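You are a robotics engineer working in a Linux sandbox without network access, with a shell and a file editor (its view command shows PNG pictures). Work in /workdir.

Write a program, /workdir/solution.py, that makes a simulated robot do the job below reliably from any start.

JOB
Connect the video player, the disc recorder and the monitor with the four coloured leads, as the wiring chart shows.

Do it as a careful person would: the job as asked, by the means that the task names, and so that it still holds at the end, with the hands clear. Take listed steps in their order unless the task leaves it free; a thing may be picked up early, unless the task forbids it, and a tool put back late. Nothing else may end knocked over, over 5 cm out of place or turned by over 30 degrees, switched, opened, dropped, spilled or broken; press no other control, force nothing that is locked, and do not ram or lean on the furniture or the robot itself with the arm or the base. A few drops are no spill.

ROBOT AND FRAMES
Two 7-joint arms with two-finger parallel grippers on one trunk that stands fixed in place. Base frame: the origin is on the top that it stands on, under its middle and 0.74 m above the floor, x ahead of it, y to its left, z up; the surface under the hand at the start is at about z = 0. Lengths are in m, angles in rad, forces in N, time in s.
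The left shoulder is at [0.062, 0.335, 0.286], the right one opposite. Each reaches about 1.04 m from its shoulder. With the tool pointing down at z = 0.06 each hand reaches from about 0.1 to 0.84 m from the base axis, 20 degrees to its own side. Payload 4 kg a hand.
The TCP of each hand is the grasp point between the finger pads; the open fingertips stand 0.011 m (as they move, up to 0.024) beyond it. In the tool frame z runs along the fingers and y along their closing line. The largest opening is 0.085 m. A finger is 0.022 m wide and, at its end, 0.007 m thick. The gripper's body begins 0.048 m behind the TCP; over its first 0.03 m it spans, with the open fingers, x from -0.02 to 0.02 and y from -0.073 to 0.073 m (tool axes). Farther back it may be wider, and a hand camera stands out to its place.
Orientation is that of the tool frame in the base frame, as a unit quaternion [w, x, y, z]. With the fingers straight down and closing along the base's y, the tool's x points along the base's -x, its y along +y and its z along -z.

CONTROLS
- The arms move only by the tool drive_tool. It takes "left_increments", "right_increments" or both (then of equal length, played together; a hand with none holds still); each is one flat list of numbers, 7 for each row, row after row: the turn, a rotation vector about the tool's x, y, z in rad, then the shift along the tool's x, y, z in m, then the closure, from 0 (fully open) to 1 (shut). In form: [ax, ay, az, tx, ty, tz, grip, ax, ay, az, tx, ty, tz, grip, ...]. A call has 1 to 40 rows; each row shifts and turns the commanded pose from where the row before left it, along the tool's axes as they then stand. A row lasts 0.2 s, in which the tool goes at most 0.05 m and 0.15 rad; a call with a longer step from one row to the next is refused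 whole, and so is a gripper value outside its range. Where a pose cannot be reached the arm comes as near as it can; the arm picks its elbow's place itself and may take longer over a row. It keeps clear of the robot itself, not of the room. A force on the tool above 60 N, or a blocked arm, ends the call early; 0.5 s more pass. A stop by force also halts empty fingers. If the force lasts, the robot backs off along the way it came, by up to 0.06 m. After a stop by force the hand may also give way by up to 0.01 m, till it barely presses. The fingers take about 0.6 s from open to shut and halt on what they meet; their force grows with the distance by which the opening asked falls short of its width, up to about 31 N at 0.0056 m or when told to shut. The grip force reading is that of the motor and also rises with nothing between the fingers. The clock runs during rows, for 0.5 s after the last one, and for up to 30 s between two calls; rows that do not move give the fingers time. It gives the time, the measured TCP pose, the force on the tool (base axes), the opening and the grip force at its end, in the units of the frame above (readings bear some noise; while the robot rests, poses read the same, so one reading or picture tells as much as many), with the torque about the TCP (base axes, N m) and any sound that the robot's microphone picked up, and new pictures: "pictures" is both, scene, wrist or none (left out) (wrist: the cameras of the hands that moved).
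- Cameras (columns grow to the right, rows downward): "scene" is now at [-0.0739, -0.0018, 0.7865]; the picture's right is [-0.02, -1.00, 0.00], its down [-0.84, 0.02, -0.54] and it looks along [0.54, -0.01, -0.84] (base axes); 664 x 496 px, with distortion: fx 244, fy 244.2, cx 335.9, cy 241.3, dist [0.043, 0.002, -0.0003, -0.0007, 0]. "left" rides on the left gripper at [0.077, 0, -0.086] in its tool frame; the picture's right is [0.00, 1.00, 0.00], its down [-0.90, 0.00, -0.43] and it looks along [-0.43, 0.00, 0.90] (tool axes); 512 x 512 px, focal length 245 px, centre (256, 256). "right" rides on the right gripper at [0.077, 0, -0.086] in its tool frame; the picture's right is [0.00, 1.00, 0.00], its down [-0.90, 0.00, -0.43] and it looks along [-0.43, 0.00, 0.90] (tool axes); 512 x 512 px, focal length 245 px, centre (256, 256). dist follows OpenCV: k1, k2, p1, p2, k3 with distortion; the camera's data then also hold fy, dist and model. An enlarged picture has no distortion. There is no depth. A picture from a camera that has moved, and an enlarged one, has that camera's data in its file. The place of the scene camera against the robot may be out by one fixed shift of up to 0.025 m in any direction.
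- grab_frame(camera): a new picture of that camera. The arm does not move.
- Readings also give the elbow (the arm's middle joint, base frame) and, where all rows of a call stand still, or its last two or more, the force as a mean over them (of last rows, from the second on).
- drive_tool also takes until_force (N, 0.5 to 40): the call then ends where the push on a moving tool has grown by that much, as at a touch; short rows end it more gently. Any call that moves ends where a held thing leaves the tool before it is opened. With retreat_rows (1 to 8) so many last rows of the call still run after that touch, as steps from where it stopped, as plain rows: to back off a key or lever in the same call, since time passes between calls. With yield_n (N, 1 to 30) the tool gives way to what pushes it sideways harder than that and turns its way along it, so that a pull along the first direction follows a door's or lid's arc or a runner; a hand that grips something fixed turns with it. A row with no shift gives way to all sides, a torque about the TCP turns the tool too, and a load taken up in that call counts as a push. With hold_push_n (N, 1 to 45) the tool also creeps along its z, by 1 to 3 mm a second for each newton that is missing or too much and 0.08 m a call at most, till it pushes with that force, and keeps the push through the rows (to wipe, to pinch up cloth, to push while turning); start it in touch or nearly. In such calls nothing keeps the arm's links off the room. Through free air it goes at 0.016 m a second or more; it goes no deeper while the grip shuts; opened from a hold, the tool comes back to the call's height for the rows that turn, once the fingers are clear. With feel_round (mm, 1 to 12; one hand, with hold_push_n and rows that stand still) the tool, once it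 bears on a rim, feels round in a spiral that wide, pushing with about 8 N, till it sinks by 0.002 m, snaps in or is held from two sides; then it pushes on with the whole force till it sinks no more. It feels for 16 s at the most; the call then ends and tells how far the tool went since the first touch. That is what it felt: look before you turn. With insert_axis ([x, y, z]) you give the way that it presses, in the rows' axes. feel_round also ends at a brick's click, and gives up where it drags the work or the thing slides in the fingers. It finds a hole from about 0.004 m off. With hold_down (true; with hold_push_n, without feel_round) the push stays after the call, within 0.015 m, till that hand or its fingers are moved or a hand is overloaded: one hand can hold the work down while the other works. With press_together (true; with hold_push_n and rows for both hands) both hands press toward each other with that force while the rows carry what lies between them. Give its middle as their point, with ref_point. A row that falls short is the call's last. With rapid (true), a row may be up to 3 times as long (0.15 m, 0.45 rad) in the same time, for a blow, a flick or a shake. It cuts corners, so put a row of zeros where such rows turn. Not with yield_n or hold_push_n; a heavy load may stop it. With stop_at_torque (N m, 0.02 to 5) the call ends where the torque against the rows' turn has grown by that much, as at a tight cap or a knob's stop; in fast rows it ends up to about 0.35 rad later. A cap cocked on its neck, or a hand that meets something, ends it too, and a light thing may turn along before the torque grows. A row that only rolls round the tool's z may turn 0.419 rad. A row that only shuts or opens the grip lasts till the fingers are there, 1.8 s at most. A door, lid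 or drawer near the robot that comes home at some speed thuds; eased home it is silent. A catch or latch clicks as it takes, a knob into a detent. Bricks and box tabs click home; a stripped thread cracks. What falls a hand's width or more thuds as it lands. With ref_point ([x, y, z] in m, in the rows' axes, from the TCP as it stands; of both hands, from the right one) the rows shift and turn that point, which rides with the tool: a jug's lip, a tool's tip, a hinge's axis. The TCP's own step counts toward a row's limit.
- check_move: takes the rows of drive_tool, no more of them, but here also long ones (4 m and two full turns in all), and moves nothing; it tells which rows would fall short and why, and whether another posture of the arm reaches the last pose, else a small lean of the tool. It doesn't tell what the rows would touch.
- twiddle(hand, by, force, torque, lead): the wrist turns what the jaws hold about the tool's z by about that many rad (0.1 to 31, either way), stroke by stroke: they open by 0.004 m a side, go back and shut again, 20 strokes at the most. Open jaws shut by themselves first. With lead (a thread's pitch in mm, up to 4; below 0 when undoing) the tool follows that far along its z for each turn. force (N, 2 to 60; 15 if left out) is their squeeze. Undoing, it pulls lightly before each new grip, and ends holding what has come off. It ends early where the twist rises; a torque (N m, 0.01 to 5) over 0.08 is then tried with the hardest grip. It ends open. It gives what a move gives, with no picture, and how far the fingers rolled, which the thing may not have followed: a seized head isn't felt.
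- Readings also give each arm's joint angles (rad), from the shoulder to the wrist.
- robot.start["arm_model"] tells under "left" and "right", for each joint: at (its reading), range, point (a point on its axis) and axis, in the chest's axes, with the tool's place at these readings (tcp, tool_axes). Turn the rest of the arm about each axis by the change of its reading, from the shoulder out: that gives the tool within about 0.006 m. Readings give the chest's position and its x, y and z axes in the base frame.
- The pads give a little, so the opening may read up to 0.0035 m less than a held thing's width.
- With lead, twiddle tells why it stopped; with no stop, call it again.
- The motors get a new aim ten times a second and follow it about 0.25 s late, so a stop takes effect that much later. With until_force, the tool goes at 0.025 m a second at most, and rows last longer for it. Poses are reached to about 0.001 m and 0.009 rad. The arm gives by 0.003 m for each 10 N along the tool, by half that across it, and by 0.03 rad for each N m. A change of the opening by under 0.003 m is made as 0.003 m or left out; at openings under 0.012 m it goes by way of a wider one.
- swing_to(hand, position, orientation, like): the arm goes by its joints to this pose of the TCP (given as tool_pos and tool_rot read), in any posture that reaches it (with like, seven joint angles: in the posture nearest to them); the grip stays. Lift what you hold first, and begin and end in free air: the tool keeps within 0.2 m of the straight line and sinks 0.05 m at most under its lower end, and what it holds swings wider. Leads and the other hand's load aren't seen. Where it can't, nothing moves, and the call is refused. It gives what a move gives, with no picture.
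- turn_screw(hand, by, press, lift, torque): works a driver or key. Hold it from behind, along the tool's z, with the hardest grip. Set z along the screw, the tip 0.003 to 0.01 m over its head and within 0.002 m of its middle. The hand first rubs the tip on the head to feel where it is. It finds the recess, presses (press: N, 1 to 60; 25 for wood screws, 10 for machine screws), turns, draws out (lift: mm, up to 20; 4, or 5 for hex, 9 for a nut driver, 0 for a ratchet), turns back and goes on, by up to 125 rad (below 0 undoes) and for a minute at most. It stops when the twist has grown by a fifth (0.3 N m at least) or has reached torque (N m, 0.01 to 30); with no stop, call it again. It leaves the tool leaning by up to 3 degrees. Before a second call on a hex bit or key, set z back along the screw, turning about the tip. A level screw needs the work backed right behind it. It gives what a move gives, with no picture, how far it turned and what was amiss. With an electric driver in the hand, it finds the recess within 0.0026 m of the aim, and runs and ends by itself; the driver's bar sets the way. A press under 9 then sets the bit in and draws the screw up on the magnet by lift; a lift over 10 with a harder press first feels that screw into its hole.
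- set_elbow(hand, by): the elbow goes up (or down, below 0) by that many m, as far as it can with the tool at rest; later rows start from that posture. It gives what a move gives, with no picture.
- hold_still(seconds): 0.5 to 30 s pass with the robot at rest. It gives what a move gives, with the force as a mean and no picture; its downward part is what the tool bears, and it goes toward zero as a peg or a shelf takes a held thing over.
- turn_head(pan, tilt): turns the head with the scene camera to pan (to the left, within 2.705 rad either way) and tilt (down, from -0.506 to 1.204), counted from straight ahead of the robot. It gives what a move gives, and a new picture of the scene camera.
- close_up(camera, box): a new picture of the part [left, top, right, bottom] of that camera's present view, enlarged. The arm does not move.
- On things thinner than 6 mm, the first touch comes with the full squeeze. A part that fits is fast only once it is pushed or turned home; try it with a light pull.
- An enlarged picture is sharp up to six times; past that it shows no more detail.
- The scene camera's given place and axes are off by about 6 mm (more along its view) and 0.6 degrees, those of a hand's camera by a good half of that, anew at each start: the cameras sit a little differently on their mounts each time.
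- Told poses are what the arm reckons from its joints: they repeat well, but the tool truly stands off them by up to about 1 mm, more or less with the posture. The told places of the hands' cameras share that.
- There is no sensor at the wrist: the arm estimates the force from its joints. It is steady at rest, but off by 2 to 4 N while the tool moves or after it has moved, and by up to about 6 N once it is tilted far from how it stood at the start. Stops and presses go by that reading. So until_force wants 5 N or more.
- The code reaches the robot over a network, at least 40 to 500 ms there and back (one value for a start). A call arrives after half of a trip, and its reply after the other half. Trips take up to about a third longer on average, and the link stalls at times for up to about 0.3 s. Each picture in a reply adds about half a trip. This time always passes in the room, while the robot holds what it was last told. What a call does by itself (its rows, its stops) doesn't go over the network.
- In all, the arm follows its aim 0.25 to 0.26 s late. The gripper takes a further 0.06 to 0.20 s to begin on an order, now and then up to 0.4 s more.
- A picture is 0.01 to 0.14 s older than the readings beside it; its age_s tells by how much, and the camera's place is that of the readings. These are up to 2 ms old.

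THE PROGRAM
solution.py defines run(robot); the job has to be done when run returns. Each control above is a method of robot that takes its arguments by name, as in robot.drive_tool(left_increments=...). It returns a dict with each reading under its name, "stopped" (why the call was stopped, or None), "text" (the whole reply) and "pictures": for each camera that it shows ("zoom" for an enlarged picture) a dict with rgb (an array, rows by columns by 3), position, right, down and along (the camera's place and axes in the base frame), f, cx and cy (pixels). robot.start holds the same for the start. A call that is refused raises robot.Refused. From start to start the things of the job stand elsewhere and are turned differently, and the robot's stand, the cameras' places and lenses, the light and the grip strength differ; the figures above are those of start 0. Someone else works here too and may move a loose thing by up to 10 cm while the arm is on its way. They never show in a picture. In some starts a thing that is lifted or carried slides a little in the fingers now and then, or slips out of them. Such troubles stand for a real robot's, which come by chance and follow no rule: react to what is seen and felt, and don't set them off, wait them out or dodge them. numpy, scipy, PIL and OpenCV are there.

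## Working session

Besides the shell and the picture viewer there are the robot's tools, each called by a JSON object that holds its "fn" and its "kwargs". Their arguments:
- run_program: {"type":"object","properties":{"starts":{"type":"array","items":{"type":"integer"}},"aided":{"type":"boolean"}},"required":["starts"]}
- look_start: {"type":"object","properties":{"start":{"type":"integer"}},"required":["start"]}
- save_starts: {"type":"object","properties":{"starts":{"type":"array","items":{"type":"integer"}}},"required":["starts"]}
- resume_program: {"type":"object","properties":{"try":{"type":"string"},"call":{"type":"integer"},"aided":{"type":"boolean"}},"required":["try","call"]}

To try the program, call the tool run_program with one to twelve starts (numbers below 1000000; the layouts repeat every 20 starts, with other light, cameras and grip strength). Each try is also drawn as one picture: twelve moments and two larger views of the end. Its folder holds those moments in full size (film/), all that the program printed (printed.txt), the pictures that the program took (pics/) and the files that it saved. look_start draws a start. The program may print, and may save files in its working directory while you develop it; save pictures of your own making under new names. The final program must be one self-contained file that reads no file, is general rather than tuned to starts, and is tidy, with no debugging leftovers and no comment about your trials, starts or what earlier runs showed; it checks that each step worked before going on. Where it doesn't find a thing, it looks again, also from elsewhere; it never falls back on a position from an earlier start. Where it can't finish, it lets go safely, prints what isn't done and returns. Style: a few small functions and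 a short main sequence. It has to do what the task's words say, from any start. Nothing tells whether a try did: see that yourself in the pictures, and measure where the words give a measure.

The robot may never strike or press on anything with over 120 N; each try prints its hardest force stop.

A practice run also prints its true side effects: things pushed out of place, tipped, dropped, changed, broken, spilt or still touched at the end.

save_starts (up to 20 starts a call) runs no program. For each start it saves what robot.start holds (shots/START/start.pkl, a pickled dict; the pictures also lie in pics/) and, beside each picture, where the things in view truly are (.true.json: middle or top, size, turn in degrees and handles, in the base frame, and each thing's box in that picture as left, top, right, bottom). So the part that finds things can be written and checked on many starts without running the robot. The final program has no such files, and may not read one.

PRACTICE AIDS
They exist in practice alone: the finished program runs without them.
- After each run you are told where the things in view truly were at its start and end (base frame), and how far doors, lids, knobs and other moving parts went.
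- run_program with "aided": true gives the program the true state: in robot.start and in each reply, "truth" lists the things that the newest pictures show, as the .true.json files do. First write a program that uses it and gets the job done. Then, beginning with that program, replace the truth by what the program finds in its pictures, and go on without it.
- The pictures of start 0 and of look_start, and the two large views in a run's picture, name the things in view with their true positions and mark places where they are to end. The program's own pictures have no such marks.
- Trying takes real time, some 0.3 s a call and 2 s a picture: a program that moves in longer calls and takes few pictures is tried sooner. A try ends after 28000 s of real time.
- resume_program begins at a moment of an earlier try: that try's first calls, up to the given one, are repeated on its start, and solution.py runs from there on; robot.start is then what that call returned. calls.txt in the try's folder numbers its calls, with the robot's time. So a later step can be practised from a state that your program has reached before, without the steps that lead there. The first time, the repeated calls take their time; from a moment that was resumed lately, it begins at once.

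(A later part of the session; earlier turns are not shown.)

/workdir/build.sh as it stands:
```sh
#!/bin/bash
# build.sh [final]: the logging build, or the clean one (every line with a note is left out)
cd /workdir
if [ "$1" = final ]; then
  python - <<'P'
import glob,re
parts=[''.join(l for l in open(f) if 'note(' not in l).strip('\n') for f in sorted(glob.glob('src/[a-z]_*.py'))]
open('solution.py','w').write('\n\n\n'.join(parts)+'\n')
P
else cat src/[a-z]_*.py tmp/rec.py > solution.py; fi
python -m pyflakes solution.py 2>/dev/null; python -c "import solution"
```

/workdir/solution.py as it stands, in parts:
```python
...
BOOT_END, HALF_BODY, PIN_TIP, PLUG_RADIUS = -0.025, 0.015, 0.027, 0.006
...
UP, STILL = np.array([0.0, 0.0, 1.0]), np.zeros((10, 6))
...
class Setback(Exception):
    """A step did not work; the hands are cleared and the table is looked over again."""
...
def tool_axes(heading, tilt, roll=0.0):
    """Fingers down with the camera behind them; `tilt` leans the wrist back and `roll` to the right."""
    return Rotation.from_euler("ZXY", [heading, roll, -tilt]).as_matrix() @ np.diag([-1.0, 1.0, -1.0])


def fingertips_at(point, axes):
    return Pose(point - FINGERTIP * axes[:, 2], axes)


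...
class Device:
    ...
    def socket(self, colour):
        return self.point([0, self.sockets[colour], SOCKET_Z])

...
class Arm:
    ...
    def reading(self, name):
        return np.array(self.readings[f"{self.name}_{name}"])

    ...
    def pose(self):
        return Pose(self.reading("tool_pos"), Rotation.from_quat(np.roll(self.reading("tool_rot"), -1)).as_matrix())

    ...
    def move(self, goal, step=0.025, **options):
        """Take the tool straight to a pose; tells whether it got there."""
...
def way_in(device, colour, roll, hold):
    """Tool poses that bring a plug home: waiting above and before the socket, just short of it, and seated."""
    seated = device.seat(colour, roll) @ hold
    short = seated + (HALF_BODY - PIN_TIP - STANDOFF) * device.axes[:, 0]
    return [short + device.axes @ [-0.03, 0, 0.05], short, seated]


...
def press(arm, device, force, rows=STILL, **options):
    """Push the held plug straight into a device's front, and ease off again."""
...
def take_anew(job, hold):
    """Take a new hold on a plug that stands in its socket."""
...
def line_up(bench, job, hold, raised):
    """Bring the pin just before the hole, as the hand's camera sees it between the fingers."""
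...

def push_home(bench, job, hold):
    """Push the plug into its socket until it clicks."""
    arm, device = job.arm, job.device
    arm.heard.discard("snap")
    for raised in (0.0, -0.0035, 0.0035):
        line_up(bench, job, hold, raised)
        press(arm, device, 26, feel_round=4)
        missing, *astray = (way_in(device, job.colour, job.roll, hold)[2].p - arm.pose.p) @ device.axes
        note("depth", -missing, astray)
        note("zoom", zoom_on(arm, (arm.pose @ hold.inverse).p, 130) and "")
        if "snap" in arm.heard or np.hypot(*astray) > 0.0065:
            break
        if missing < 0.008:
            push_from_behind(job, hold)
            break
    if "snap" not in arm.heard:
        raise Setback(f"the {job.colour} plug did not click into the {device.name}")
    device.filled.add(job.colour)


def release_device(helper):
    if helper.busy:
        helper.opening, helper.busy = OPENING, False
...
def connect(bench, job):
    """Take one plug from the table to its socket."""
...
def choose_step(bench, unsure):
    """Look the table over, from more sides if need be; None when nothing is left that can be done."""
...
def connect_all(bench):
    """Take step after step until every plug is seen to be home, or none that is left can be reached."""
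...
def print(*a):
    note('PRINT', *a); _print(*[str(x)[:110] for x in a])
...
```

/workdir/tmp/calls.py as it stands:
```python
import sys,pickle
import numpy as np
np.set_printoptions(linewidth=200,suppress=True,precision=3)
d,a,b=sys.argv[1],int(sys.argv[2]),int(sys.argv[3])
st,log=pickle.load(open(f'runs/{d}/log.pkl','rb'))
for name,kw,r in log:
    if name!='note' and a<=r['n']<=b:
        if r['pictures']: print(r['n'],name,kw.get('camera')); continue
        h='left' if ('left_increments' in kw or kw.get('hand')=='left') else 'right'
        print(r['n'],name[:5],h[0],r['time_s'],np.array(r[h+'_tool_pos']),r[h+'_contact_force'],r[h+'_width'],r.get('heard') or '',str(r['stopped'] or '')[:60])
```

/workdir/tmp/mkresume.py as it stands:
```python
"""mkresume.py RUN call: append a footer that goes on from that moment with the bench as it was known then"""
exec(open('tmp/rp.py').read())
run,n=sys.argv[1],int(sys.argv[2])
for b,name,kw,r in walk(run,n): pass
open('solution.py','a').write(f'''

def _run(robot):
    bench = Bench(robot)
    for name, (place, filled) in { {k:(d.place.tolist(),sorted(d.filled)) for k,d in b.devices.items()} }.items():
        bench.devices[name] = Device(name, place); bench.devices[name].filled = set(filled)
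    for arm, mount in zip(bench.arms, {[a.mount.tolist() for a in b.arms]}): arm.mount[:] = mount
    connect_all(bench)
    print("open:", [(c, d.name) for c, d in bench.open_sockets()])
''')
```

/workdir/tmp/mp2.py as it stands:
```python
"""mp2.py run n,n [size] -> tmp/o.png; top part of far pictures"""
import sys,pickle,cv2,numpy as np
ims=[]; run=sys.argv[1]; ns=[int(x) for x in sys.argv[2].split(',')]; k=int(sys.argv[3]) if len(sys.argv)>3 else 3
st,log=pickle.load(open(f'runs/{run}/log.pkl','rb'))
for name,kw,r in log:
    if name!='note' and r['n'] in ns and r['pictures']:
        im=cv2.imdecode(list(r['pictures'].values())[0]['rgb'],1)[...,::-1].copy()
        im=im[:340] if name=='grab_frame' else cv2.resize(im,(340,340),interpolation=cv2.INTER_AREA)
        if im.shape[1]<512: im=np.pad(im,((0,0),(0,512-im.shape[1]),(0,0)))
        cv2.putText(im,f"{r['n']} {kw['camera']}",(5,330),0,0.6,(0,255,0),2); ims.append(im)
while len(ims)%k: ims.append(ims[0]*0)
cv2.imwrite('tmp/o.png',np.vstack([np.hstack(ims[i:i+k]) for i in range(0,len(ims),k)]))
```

{"fn": "resume_program", "kwargs": {"try": "043_start267", "call": 396, "aided": false}}

```text
start 267: the program ran to its end; ended at 969 s after 64 calls; force stops 0; side effects: none; picture: runs/044_start267/film.png
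truly, at the start (base frame, m): yellow lead middle [0.369, 0.057, 0.003]; yellow plug middle [0.356, 0.28, 0.006], turned 3.0 degrees; yellow plug middle [0.377, -0.165, 0.006], turned -178.0 degrees; white lead middle [0.416, 0.173, 0.003]; white plug middle [0.404, 0.396, 0.006], turned 3.0 degrees; white plug middle [0.424, -0.05, 0.006], turned -178.0 degrees; red lead middle [0.319, -0.055, 0.003]; red plug middle [0.296, 0.166, 0.006], turned 7.0 degrees; red plug middle [0.339, -0.278, 0.006], turned -175.0 degrees; blue lead middle [0.174, -0.041, 0.003]; blue plug middle [0.221, 0.177, 0.006], turned -12.0 degrees; blue plug middle [0.124, -0.258, 0.006], turned 167.0 degrees; video player middle [0.557, 0.264, 0.05], turned -88.0 degrees; disc recorder middle [0.577, -0.075, 0.055], turned -87.0 degrees; video monitor middle [0.578, -0.35, 0.117], turned -92.0 degrees
truly, at the end (base frame, m): yellow lead middle [0.335, 0.126, 0.021]; yellow plug middle [0.437, 0.22, 0.042], turned 93.0 degrees; yellow plug middle [0.451, 0.025, 0.042], turned -111.0 degrees; white lead middle [0.348, 0.07, 0.023]; white plug middle [0.439, 0.17, 0.042], turned -87.0 degrees; white plug middle [0.454, -0.025, 0.042], turned -88.0 degrees; red lead middle [0.341, 0.004, 0.019]; red plug middle [0.44, 0.12, 0.042], turned -81.0 degrees; red plug middle [0.456, -0.075, 0.042], turned -89.0 degrees; blue lead middle [0.362, -0.162, 0.023]; blue plug middle [0.458, -0.14, 0.042], turned -84.0 degrees; blue plug middle [0.46, -0.273, 0.042], turned 87.0 degrees; video monitor middle [0.579, -0.349, 0.117], turned -93.0 degrees; video player middle [0.558, 0.264, 0.05], turned -88.0 degrees
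Setback the right hand does not hold what it should
open: []
```

```bash
cd /workdir; cat runs/044_start267/notes.txt | cut -c1-200; python tmp/calls.py 044_start267 1 30; python tmp/mp2.py 044_start267 4,10,11,12,13 3
```

```text
   4 t=850.4 PRINT Setback the right hand does not hold what it should
  11 t=862.8 follow recorder 2 0.0008
  11 t=862.8 rank wr:0.0
  11 t=862.8 job white recorder right -2.218 0.200 0.0000 [0.377 0.0516] -47 0.600
  11 t=862.8 drag white left -0.672 plug [0.432 -0.0085] -16 at [0.295 0.0830] 90 0.150 [-0.0300 0.0900] 0.0000
  13 t=871.4 pinch [0.0007 -0.0005 0.0000] 0.0125 0.0000
  15 t=876.5 down [-0.0007 0.0003 0.0006] [-0.400 0.0000 0.900]
  17 t=877.6 gripped 0.0032 
  19 t=885.2 dragged 0.0029 [2.200 -3.800 -0.200]
  28 t=898.8 follow recorder 2 0.0011
  28 t=898.8 rank wr:0.7
  28 t=898.8 job white recorder right -2.651 0.200 0.0000 [0.367 0.0155] -33 0.500
  30 t=905.5 hover [0.367 0.0157] -38 0.0109
  32 t=910.8 down [-0.0000 -0.0003 -0.0004] [-1.000 2.000 -0.500]
  33 t=912.1 gripped 0.0115
  33 t=912.1 hold
  36 t=916.1 creep 0.0724 0.0008 [1.100 -0.700 0.500]
  37 t=917.8 creep 0.144 0.0007 [0.700 0.700 0.200]
  43 t=932.8 brace [0.595 -0.0186 0.133] [0.0003 0.0001 0.0005] [-12 5.500 25] None
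  45 t=935.8 standoff 0.617 [0.0000 0.0005 0.0000]
  47 t=941.9 push snap [0.0159 0.0013 -0.0006] [-13 -0.520 3.840]
  47 t=941.9 depth 0.0077 [-0.0008 -0.0001]
  64 t=968.3 rank
  64 t=968.3 PRINT open: []
  64 t=968.3 END real 338 s, cpu 14 s
1 drive r 847.4 [ 0.45  -0.013  0.064] [1.4, -0.8, -1.0] 0.0216  
2 drive r 849.3 [ 0.414 -0.028  0.064] [-1.2, -0.9, 1.3] 0.0216  
3 drive r 850.4 [ 0.414 -0.027  0.064] [0.1, -1.5, 1.4] 0.0  
4 close_up right
5 drive r 851.8 [ 0.414 -0.027  0.064] [0.0, -1.5, 1.4] 0.0221  
6 drive r 853.4 [ 0.403 -0.028  0.142] [-0.4, 0.8, 1.0] 0.0221  
7 drive l 854.7 [ 0.594 -0.019  0.176] [-0.1, 0.9, 0.1] 0.0221  
8 swing r 857.9 [ 0.255 -0.269  0.342] [2.8, 2.6, 0.6] 0.0221  
9 swing l 862.8 [0.255 0.27  0.343] [-0.7, 0.3, 0.3] 0.0221  
10 grab_frame left
11 grab_frame right
12 swing l 871.4 [0.295 0.08  0.105] [-1.8, 1.4, -0.5] 0.0221  
13 close_up left
14 drive l 875.0 [0.296 0.079 0.045] [-1.6, 0.1, 1.4] 0.0127  
15 drive l 876.5 [0.295 0.079 0.026] [-2.0, 0.1, 2.3] 0.0132  
16 drive l 877.6 [0.295 0.079 0.026] [-0.8, -0.4, 0.0] 0.0032  
17 close_up left
18 drive l 880.5 [0.295 0.079 0.076] [-1.2, 2.1, 0.3] 0.0032  
19 drive l 885.2 [0.266 0.168 0.079] [2.2, -3.8, -0.2] 0.0029  
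20 drive l 887.0 [0.267 0.169 0.03 ] [4.2, -2.8, -0.7] 0.0029  
21 drive l 889.1 [0.271 0.166 0.031] [0.7, -0.3, 1.3] 0.0576  
22 drive l 890.5 [0.267 0.163 0.097] [3.7, -1.8, -2.5] 0.0571  
23 drive l 891.4 [0.267 0.163 0.097] [4.0, -1.6, -2.5] 0.0571  
24 drive l 892.7 [0.263 0.16  0.166] [0.1, 1.1, -0.7] 0.0556  
25 drive l 894.0 [0.264 0.159 0.167] [-2.0, 1.5, -1.0] 0.0221  
26 swing l 898.8 [0.255 0.269 0.343] [-0.5, 0.2, -0.3] 0.0221  
27 grab_frame left
28 grab_frame right
29 swing r 905.5 [0.36  0.02  0.106] [-0.8, -1.0, 3.1] 0.0221  
30 close_up right
```

View /workdir/tmp/o.png

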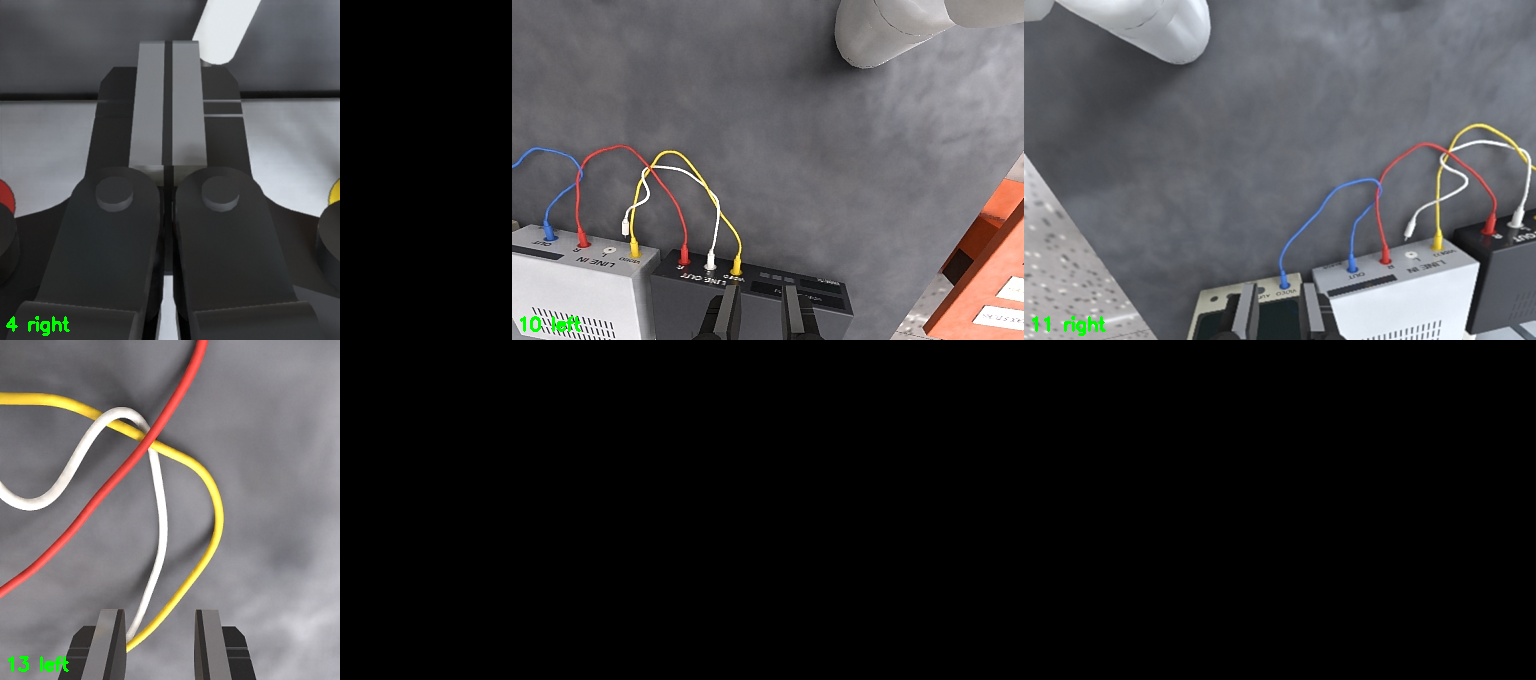

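```bash
cd /workdir; head -8 runs/043_start202/notes.txt | cut -c1-120; bash build.sh; python tmp/mkresume.py 043_start202 22; python - <<'E'
s=open('/workdir/solution.py').read()
s=s.replace('''    connect_all(bench)
    print("open:"''','''    for _ in range(3):
        job = choose_step(bench, False)
        if not isinstance(job, Job): break
        try: connect(bench, job)
        except Setback as e: print("Setback", e)
    print("open:"''')
s+='''

def push_home(bench, job, hold):
    arm, device = job.arm, job.device
    arm.heard.discard("snap")
    line_up(bench, job, hold, 0.0)
    arm.move(way_in(device, job.colour, job.roll, hold)[2] + -0.005 * device.axes[:, 0], step=0.003, until_force=7)
    print("half", (way_in(device, job.colour, job.roll, hold)[2].p - arm.pose.p) @ device.axes, arm.heard)
    axes = tool_axes(0.0, job.tilt)
    take_anew(job, fingertips_at([BOOT_END - 0.001, 0.0, -0.002] + 0.011 * axes[:, 0], axes))
    print("boot", arm.reading("width"))
    take_anew(job, hold + [-0.006, 0.0, 0.0])
    print("body", arm.reading("width"))
    phase = np.linspace(0, np.pi, 37)
    spiral = np.sin(phase)[:, None] * (np.outer(np.cos(6 * phase), device.axes[:, 1]) + np.outer(np.sin(6 * phase), UP))
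    press(arm, device, 28, np.pad(0.06 * np.diff(spiral, axis=0) @ arm.pose.R, ((0, 0), (0, 3))),
              ref_point=((device.socket(job.colour) - arm.pose.p) @ arm.pose.R).tolist())
    print("after", arm.reading("width"), arm.heard)
    if "snap" not in arm.heard:
        raise Setback(f"the {job.colour} plug did not click into the {device.name}")
    device.filled.add(job.colour)
'''
open('/workdir/solution.py','w').write(s)
E
python -c "import solution"; sed -n 18,26p runs/043_start202/calls.txt
```

```text
  20 t= 43.9 survey 6 24 0.0370 {player:[0.451 0.268 0.103] monitor:[0.424 -0.347 -0.351] recorder:[0.459 -0.0836 0.0334
  22 t= 43.9 follow player 1 0.0009
  22 t= 43.9 follow recorder 7 0.0009
  22 t= 43.9 follow monitor 0 0.0000
  22 t= 43.9 rank rp:0.0 wp:1.0 yp:1.0 yr:1.0 wr:1.0 rr:1.0 bm:1.0 br:1.0
  22 t= 43.9 job red player left -2.046 0.200 0.0000 [0.310 0.171] 80 0.800
  24 t= 61.1 hover [0.310 0.171] 81 0.0212
  26 t= 66.7 down [-0.0002 -0.0001 -0.0002] [0.100 0.800 2.600]
18 39.3 s swing_to
19 39.6 s grab_frame
20 43.9 s swing_to
21 52.8 s grab_frame
22 53.1 s grab_frame
23 61.1 s swing_to
24 61.4 s close_up
25 65.1 s drive_tool
26 66.7 s drive_tool
```

{"fn": "resume_program", "kwargs": {"try": "043_start202", "call": 20, "aided": false}}

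```text
start 202: the program ran to its end; ended at 240 s after 98 calls; force stops 0; side effects: none; picture: runs/045_start202/film.png
truly, at the start (base frame, m): yellow lead middle [0.408, 0.133, 0.003]; yellow plug middle [0.382, 0.354, 0.006], turned 7.0 degrees; yellow plug middle [0.429, -0.089, 0.006], turned -174.0 degrees; white lead middle [0.337, 0.056, 0.003]; white plug middle [0.365, 0.278, 0.006], turned -7.0 degrees; white plug middle [0.305, -0.164, 0.006], turned 172.0 degrees; red lead middle [0.275, -0.046, 0.003]; red plug middle [0.311, 0.174, 0.006], turned -9.0 degrees; red plug middle [0.236, -0.266, 0.006], turned 169.0 degrees; blue lead middle [0.215, -0.058, 0.003]; blue plug middle [0.244, 0.163, 0.006], turned -7.0 degrees; blue plug middle [0.182, -0.279, 0.006], turned 171.0 degrees; video monitor middle [0.527, -0.384, 0.117], turned -110.0 degrees; disc recorder middle [0.569, -0.08, 0.055], turned -88.0 degrees; video player middle [0.562, 0.28, 0.05], turned -84.0 degrees
truly, at the end (base frame, m): yellow lead middle [0.408, 0.133, 0.003]; yellow plug middle [0.382, 0.355, 0.006], turned 9.0 degrees; yellow plug middle [0.43, -0.089, 0.006], turned -177.0 degrees; white lead middle [0.341, 0.077, 0.01]; white plug middle [0.434, 0.237, 0.006], turned 136.0 degrees; white plug middle [0.445, -0.029, 0.042], turned 104.0 degrees; red lead middle [0.299, -0.021, 0.005]; red plug middle [0.44, 0.137, 0.006], turned 119.0 degrees; red plug middle [0.244, -0.228, 0.006], turned -4.0 degrees; blue lead middle [0.215, -0.058, 0.003]; blue plug middle [0.244, 0.163, 0.006], turned -7.0 degrees; blue plug middle [0.182, -0.279, 0.006], turned 171.0 degrees; disc recorder middle [0.57, -0.08, 0.055], turned -88.0 degrees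; leaflet middle [0.834, 0.0, 0.133], turned 90.0 degrees; video player middle [0.562, 0.28, 0.05], turned -84.0 degrees; video monitor middle [0.527, -0.384, 0.117], turned -110.0 degrees
half [ 0.00935211 -0.00099548  0.        ] set()
Setback the left hand does not hold what it should
half [ 0.00841241 -0.00092596 -0.0002    ] set()
Setback the left hand does not hold what it should
half [ 0.00835499 -0.00054961  0.0002    ] set()
boot 0.0028
body 0.012
after 0.012 {'snap'}
open: [('red', 'player'), ('white', 'player'), ('yellow', 'player'), ('yellow', 'recorder'), ('red', 'recorder'), ('
```

```bash
cd /workdir; bash build.sh final; python tmp/lint.py; wc -l solution.py; awk 'length>120' solution.py; grep -n -i -E "note|debug|trial|start [0-9]|open\(|pickle|truth" solution.py; cat src/c_leads.py src/e_plan.py
```

```text
unused top {'run'}
Setback unused methods []
Pose unused methods []
Device unused methods []
View unused methods []
LeadMap unused methods []
Arm unused methods []
Bench unused methods []
128 functions; longest [(21, 'likeness'), (21, 'outline'), (25, 'plan_drag'), (26, 'drops_for'), (26, 'pick_up'), (30, 'spot_socket')]
no doc ['__init__', '__init__', '__init__', 'call', 'look', '__init__', 'run']
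1425 solution.py
def hidden_pixels(view, devices, balls):
    """The pixels that show a device, the robot or the camera's own fingers rather than the table."""
    hidden = np.zeros(view.rgb.shape[:2], np.uint8)
    hidden[max(0, int(view.centre[1] + 0.08 * view.f)):] = 1
    cube = np.array(list(product(np.linspace(-1, 1, 6), repeat=3)))
    sphere = cube / np.linalg.norm(cube, axis=1, keepdims=True)
    solids = [device.point(middle + cube * (half + 0.003))
              for device in devices.values() for middle, half in device.boxes()]
    for points in solids + [ball[:3] + (ball[3] + 0.012) * sphere for ball in balls]:
        ahead = points[(points - view.camera.p) @ view.camera.R[:, 2] > 0.02]
        if len(ahead):
            cv2.fillConvexPoly(hidden, cv2.convexHull(view.project(ahead).astype(np.int32)), 1)
    return hidden


def lead_shares(rgb, seen, step):
    """How much each cell of a plan of the table shows of each lead, from 0 to 1."""
    wide, narrow = (int(size / step) | 1 for size in (0.05, 0.007))
    window = cv2.getStructuringElement(cv2.MORPH_ELLIPSE, (narrow, narrow))
    rgb = np.where(seen[..., None], rgb, np.median(rgb[seen], 0) if seen.any() else 0)
    table = cv2.medianBlur(rgb.astype(np.uint8), wide).astype(np.float32)
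    scale, glare = rgb.max(-1) + 20, rgb.min(-1) > np.maximum(205, table.min(-1) + 15)
    shares = {}
    for colour in ("yellow", "red", "blue"):
        excess = tint(rgb, colour) * scale
        share = ramp(excess / np.maximum(cv2.dilate(excess, window), 0.35 * scale), 0.25, 0.6)
        # Glare on a lead would pass for white, so it is given to the colour beside and around it.
        share = np.maximum(share, glare * ramp(cv2.dilate(share, window), 0.5, 0.9) * (colour == "yellow"))
        shares[colour] = cv2.morphologyEx(share, cv2.MORPH_CLOSE, window)
    rise = np.maximum((rgb - table).min(-1), 0) * ramp(np.max(list(shares.values()), 0), 0.7, 0.3)
    least = np.clip(255 - table.min(-1), 25, 15 + 0.6 * table.min(-1))
    shares["white"] = ramp(rise / np.maximum(cv2.dilate(rise, window), least), 0.2, 0.75)
    return shares


class LeadMap:
    """A plan of part of the table with the leads on it, drawn from (view, hidden pixels) pairs."""

    # A plug has its colour on both flanks of its body, on its boot and on the lead behind it, but none beside
    # or before it. Each row: weight, places along and across the plug, and how those across are combined.
    PATTERN = [(1.0, np.linspace(-0.013, 0.013, 6), [-0.0042, 0.0042], np.min),
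               (0.3, [-0.021, -0.025], [0.0], np.max),
               (0.2, [-0.036], np.linspace(-0.009, 0.009, 7), np.max),
               (-0.6, np.linspace(-0.024, 0.015, 6), [-0.011, 0.011], np.max),
               (-0.4, [0.02], [-0.0045, 0.0045], np.max),
               (-0.4, [0.033], np.linspace(-0.012, 0.012, 7), np.max)]

    def __init__(self, views, middle, half_size, step):
        self.corner, self.step = np.subtract(middle[:2], half_size), step
        cells = self.corner + grid(*[np.arange(0, 2 * half, step) for half in half_size])
        points = np.insert(cells, 2, PLUG_RADIUS, -1)
        nearest = np.full(cells.shape[:2], np.inf)
        self.leads = {colour: np.zeros(cells.shape[:2], np.float32) for colour in CHART}
        for view, hidden in views:
            seen = view.shows(points) & (view.resample(hidden, points) == 0)
            distance = np.where(seen, np.linalg.norm(points - view.camera.p, axis=-1), np.inf)
            better, nearest = distance < nearest, np.minimum(distance, nearest)
            for colour, share in lead_shares(view.resample(view.rgb, points), seen, step).items():
                self.leads[colour][better] = share[better]
        self.unseen = np.isinf(nearest)
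        self.points = {colour: cells[share > 0.7] for colour, share in self.leads.items()}

    def plugs(self, colour):
        """Scores and poses of what looks like a loose plug of a colour, the likeliest first."""
        covered = np.max([self.leads[other] for other in CHART if other != colour] + [self.unseen], 0)
        cells = np.argwhere(cv2.GaussianBlur(self.leads[colour], (0, 0), 0.003 / self.step) > 0.68)
        turns = turn(np.arange(0, 2 * np.pi, 0.1)[:, None] * UP)
        score, found = 0, []
        for weight, along, across, combine in self.PATTERN:
            image = np.minimum(self.leads[colour] + (0.5 if weight > 0 else 0.25) * covered, 1)
            offsets = grid(along, across) @ turns[:, None, :2, :2].swapaxes(2, 3) / self.step
            places = np.moveaxis(cells[:, None, None, None] + offsets, -1, 0)
            samples = map_coordinates(image, places, order=1, mode="nearest")
            score = score + weight * combine(samples, -1).mean(-1)
        while len(cells) and score.max() > 0.85:
            cell, heading = np.unravel_index(np.argmax(score), score.shape)
            place = np.append(self.corner + cells[cell] * self.step, PLUG_RADIUS)
            found.append((score.max(), Pose(place, turns[heading])))
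            score[np.linalg.norm(cells - cells[cell], axis=1) * self.step < 0.04] = 0
        return found

    def surrounds(self, place):
        """Whether a place lies well inside the plan."""
        inside = place[:2] - self.corner
        return min(*inside, *np.multiply(self.unseen.shape, self.step) - inside) > 0.06

    def around(self, colour, place, heading):
        """The points of a lead, along and across a heading from a place."""
        return ((self.points[colour] - place[:2]) @ turn(heading * UP)[:2, :2]).T

    def astride(self, colour, place, heading):
        """The place and opening at which the fingers stand on both sides of a lead, or None."""
        along, across = self.around(colour, place, heading)
        between = (np.abs(along) < 0.013) & (np.abs(across) < 0.035)
        if not between.any() or np.ptp(along[between]) < 0.018 or np.ptp(across[between]) > 0.038:
            return None
        aside = (across[between].max() + across[between].min()) / 2
        return place + aside * level(heading + np.pi / 2), np.ptp(across[between]) + 0.008

    def finger_room(self, colour, place, heading, opening=OPENING, glaring=()):
        """The gap from the open fingertips astride a lead, and from all between them, to the other leads."""
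        room = 0.05
        for other in set(CHART) - {colour}:
            along, across = np.abs(self.around(other, place, heading))
            gap = np.maximum(along - 0.011, across - opening / 2 - 0.007)
            room = gap[across >= (PLUG_RADIUS + 0.0015) * (other in glaring)].min(initial=room)
        return room

    def plug_room(self, colour, plug):
        """The fingers' room at a plug; another colour on its body is only glare, unless it runs on beyond the pin."""
        def runs_on(other):
            along, across = self.around(other, plug.p, plug.heading)
            return np.any((np.abs(along - PIN_TIP - 0.01) < 0.005) & (np.abs(across) < 0.02))

        return self.finger_room(colour, plug.p, plug.heading, glaring=[c for c in CHART if not runs_on(c)])

    def crosses_pin(self, colour, plug):
        """Whether another lead shows on both sides of a plug's pin."""
        for other in set(CHART) - {colour}:
            along, across = self.around(other, plug.p, plug.heading)
            beside = across[np.hypot(along - (HALF_BODY + PIN_TIP) / 2, across) < 0.013]
            if min(beside.max(initial=0), -beside.min(initial=0)) > PLUG_RADIUS + 0.001:
                return True
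        return False


def outline(view, plug):
    """Pixels on the edges of a plug that is seen from behind, and the edges' normals."""
    towards = (view.camera.p - plug.p) @ plug.R * [0, 1, 1]
    top = unit(towards)
    side = np.cross([1, 0, 0], top)

    def ring(along, radius, angles):
        return [along, 0, 0] + radius * (np.outer(np.sin(angles), side) + np.outer(np.cos(angles), top))

    def flank(start, end, first, last, sign):
        return np.linspace([start, 0, 0] + sign * first * side, [end, 0, 0] + sign * last * side, 6)

    edges = [ring(HALF_BODY, PLUG_RADIUS, np.linspace(-1.1, 1.1, 12)),
             ring(-0.0132, PLUG_RADIUS, np.linspace(1.5, 2.3, 4)),
             ring(-0.0132, PLUG_RADIUS, -np.linspace(1.5, 2.3, 4))]
    edges += [flank(-0.011, 0.013, PLUG_RADIUS, PLUG_RADIUS, sign) for sign in (-1, 1)]
    edges += [flank(-0.0235, -0.019, 0.0033, 0.0039, sign) for sign in (-1, 1)]
    pixels = [view.project(plug.p + edge @ plug.R.T) for edge in edges]
    tangents = np.vstack([np.gradient(edge, axis=0) for edge in pixels])
    normals = tangents[:, ::-1] * [1, -1] / np.linalg.norm(tangents, axis=1, keepdims=True)
    return np.vstack(pixels), normals


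def fit_plug(view, plug):
    """Shift and turn a lying plug a little, until its outline lies on edges in the picture."""
    scale = view.f / np.linalg.norm(plug.p - view.camera.p)
    image = cv2.GaussianBlur(np.log(view.rgb + 20), (0, 0), 0.0003 * scale)

    def varied(x):
        return plug @ Pose(x * [0.003, 0.0012, 0], turn(0.1 * x[2] * UP))

    def mismatch(x):
        pixels, normals = outline(view, varied(x))
        sides = np.array([pixels + sign * 0.0005 * scale * normals for sign in (-1, 1)], np.float32)
        inside, outside = cv2.remap(image, sides[..., 0], sides[..., 1], cv2.INTER_LINEAR)
        return 0.01 * x @ x - np.tanh(np.abs(inside - outside).max(-1) / 0.5).mean()

    starts = sorted(map(np.array, product(np.linspace(-1.5, 1.5, 7), repeat=3)), key=mismatch)[:4]
    simplex = 0.3 * np.eye(4, 3, -1)
    fits = [minimize(mismatch, x, method="Nelder-Mead", options={"initial_simplex": x + simplex, "xatol": 0.02})
            for x in starts]
    return varied(min(fits, key=lambda fit: fit.fun).x)


# ---------------------------------------------------------------- planning

def gaps(balls, others):
    """The gap from each ball to the nearest of some other balls."""
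    centres = balls[..., :3].reshape(-1, 3)
    return (cdist(centres, others[:, :3]) - others[:, 3]).min(1).reshape(balls.shape[:-1]) - balls[..., 3]


def clearances(balls, devices, others=None):
    """The smallest gap from each set of balls to each device, to the trunk and, less a margin, to another arm."""
    room = [device.distance(balls[..., :3]) - balls[..., 3] for device in devices.values()]
    room.append(gaps(balls, TRUNK) - 0.01)
    if others is not None:
        room.append(gaps(balls, others) - 0.03)
    return np.min(room, -1)


def hand_room(pose, devices, opening=OPENING):
    centres = HAND[:, :3].copy()
    centres[:6, 1] += np.sign(centres[:6, 1]) * (opening - OPENING) / 2
    return clearances(np.insert(pose.p + centres @ pose.R.T, 3, HAND[:, 3], 1), devices).min()


def postures_for(arm, poses, devices, others=None):
    """Costs and postures (option, pose, joint) in which an arm can run through poses that lie close together."""
    chain, usable = [arm.seeds], True
    for pose in poses:
        postures, reached = arm.solve(pose, chain[-1], 30 if len(chain) == 1 else 8)
        usable &= reached & (len(chain) == 1 or np.abs(postures - chain[-1]).max(1) < 0.9)
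        chain.append(postures)
    chain = np.stack(chain[1:], 1)[usable]
    if not len(chain):
        return np.zeros(0), chain
    balls = arm.balls(chain.reshape(-1, 7)).reshape(*chain.shape[:2], -1, 4)
    room = clearances(balls[:, :, 6:], devices, others).min((0, 2))
    slack = np.minimum(chain - arm.low, arm.high - chain).min(1) * [1, 1, 1, 2, 1, 1, 1]
    stretch = chain[..., 3].min(1)
    elbow = balls[:, :, len(HAND), 2].min(1)
    cost = 6 * np.exp(-slack / 0.15).sum(1) + np.exp(-room / 0.015) + 3 * np.exp(-stretch / 0.3) - 4 * elbow
    usable = (room > 0.003) & (slack.min(1) > 0.12) & (elbow > 0.2)
    return cost[usable], chain[usable]


def travel(starts, goals):
    """The cost of the joints' way between each pair of postures."""
    return 0.4 * cdist(starts, goals, "chebyshev") + 0.25 * cdist(starts, goals)


def keeps_clear(balls, devices, others, anchor):
    """Which ways (way, moment, ball) keep clear of everything, fairly low, and within a held lead's length."""
    room = np.array([*clearances(balls, devices, others), (balls[..., 2] - balls[..., 3]).min(-1) - 0.03])
    # A way may run close to a thing only near an end that is itself as close to that thing.
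    ramps = np.linspace(0, 0.1, balls.shape[1])
    needed = np.minimum(0.03, np.minimum(room[..., :1] + ramps, room[..., -1:] + ramps[::-1]))
    fingers = balls[:, :, 0, :3]
    clear = np.all(room >= needed - 0.005, 0) & (fingers[..., 2] < max(0.55, fingers[0, 0, 2] + 0.03))
    if anchor is not None:
        span = np.linalg.norm(fingers - anchor, axis=-1)
        clear &= (span < max(LEAD_LENGTH - 0.03, span[0, [0, -1]].max() + 0.01)) & (fingers[..., 2] < 0.22)
    return clear.all(1)


def detours(arm, start, goal):
    """Ever bolder batches of postures to pass through: near the tool's straight way and near that of the joints."""
    random = np.random.default_rng(1)
    places, axes = arm.forward(np.array([start, goal]))[0]
    twist = Rotation.from_matrix(axes[1] @ axes[0].T).as_rotvec()
    for spread, shares in product((0.2, 0.45, 0.8), (np.array([[0.5]]), np.array([[0.2], [0.8]]))):
        vias = start + shares * (goal - start) + random.normal(0, spread, (120, 1, 7))
        aims = places[0] + shares * (places[1] - places[0]) + random.normal(0.05 * UP, spread / 5, (120, 1, 3))
        aims = Pose(aims.reshape(-1, 3), np.tile(turn(shares * twist) @ axes[0], (120, 1, 1)))
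        guided = arm.solve(aims, vias.reshape(-1, 7), 8)[0].reshape(vias.shape)
        yield np.clip(np.vstack([guided, vias]), arm.low + 0.1, arm.high - 0.1)


def route(arm, start, goal, devices, others, anchor=None):
    """Postures to swing through on a short and clear way to a goal; None if there is no such way."""
    def clear_ones(vias, moments):
        knots = np.insert(vias, [0, vias.shape[1]], [start, goal], 1)
        ways = np.linspace(knots[:, :-1], knots[:, 1:], moments // (vias.shape[1] + 1), axis=2)
        balls = arm.balls(ways.reshape(-1, 7)).reshape(len(vias), -1, *arm.balls(start).shape[1:])
        length = sum(np.linalg.norm(np.diff(way, axis=1), axis=-1).sum(1) for way in (balls[:, :, 0], 0.3 * knots))
        clear = keeps_clear(balls, devices, others, anchor)
        return vias[clear][np.argsort(length[clear])]

    if len(clear_ones(np.zeros((1, 0, 7)), 150)):
        return [goal]
    for vias in detours(arm, start, goal):
        likely = clear_ones(vias, 30)[:10]
        for best in clear_ones(likely, 150) if len(likely) else ():
            return [*best, goal]
    return None
```

```bash
cd /workdir; cp solution.py tmp/sol_046_final.py; cp -r src tmp/src_046
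```

```text
(no output)
```

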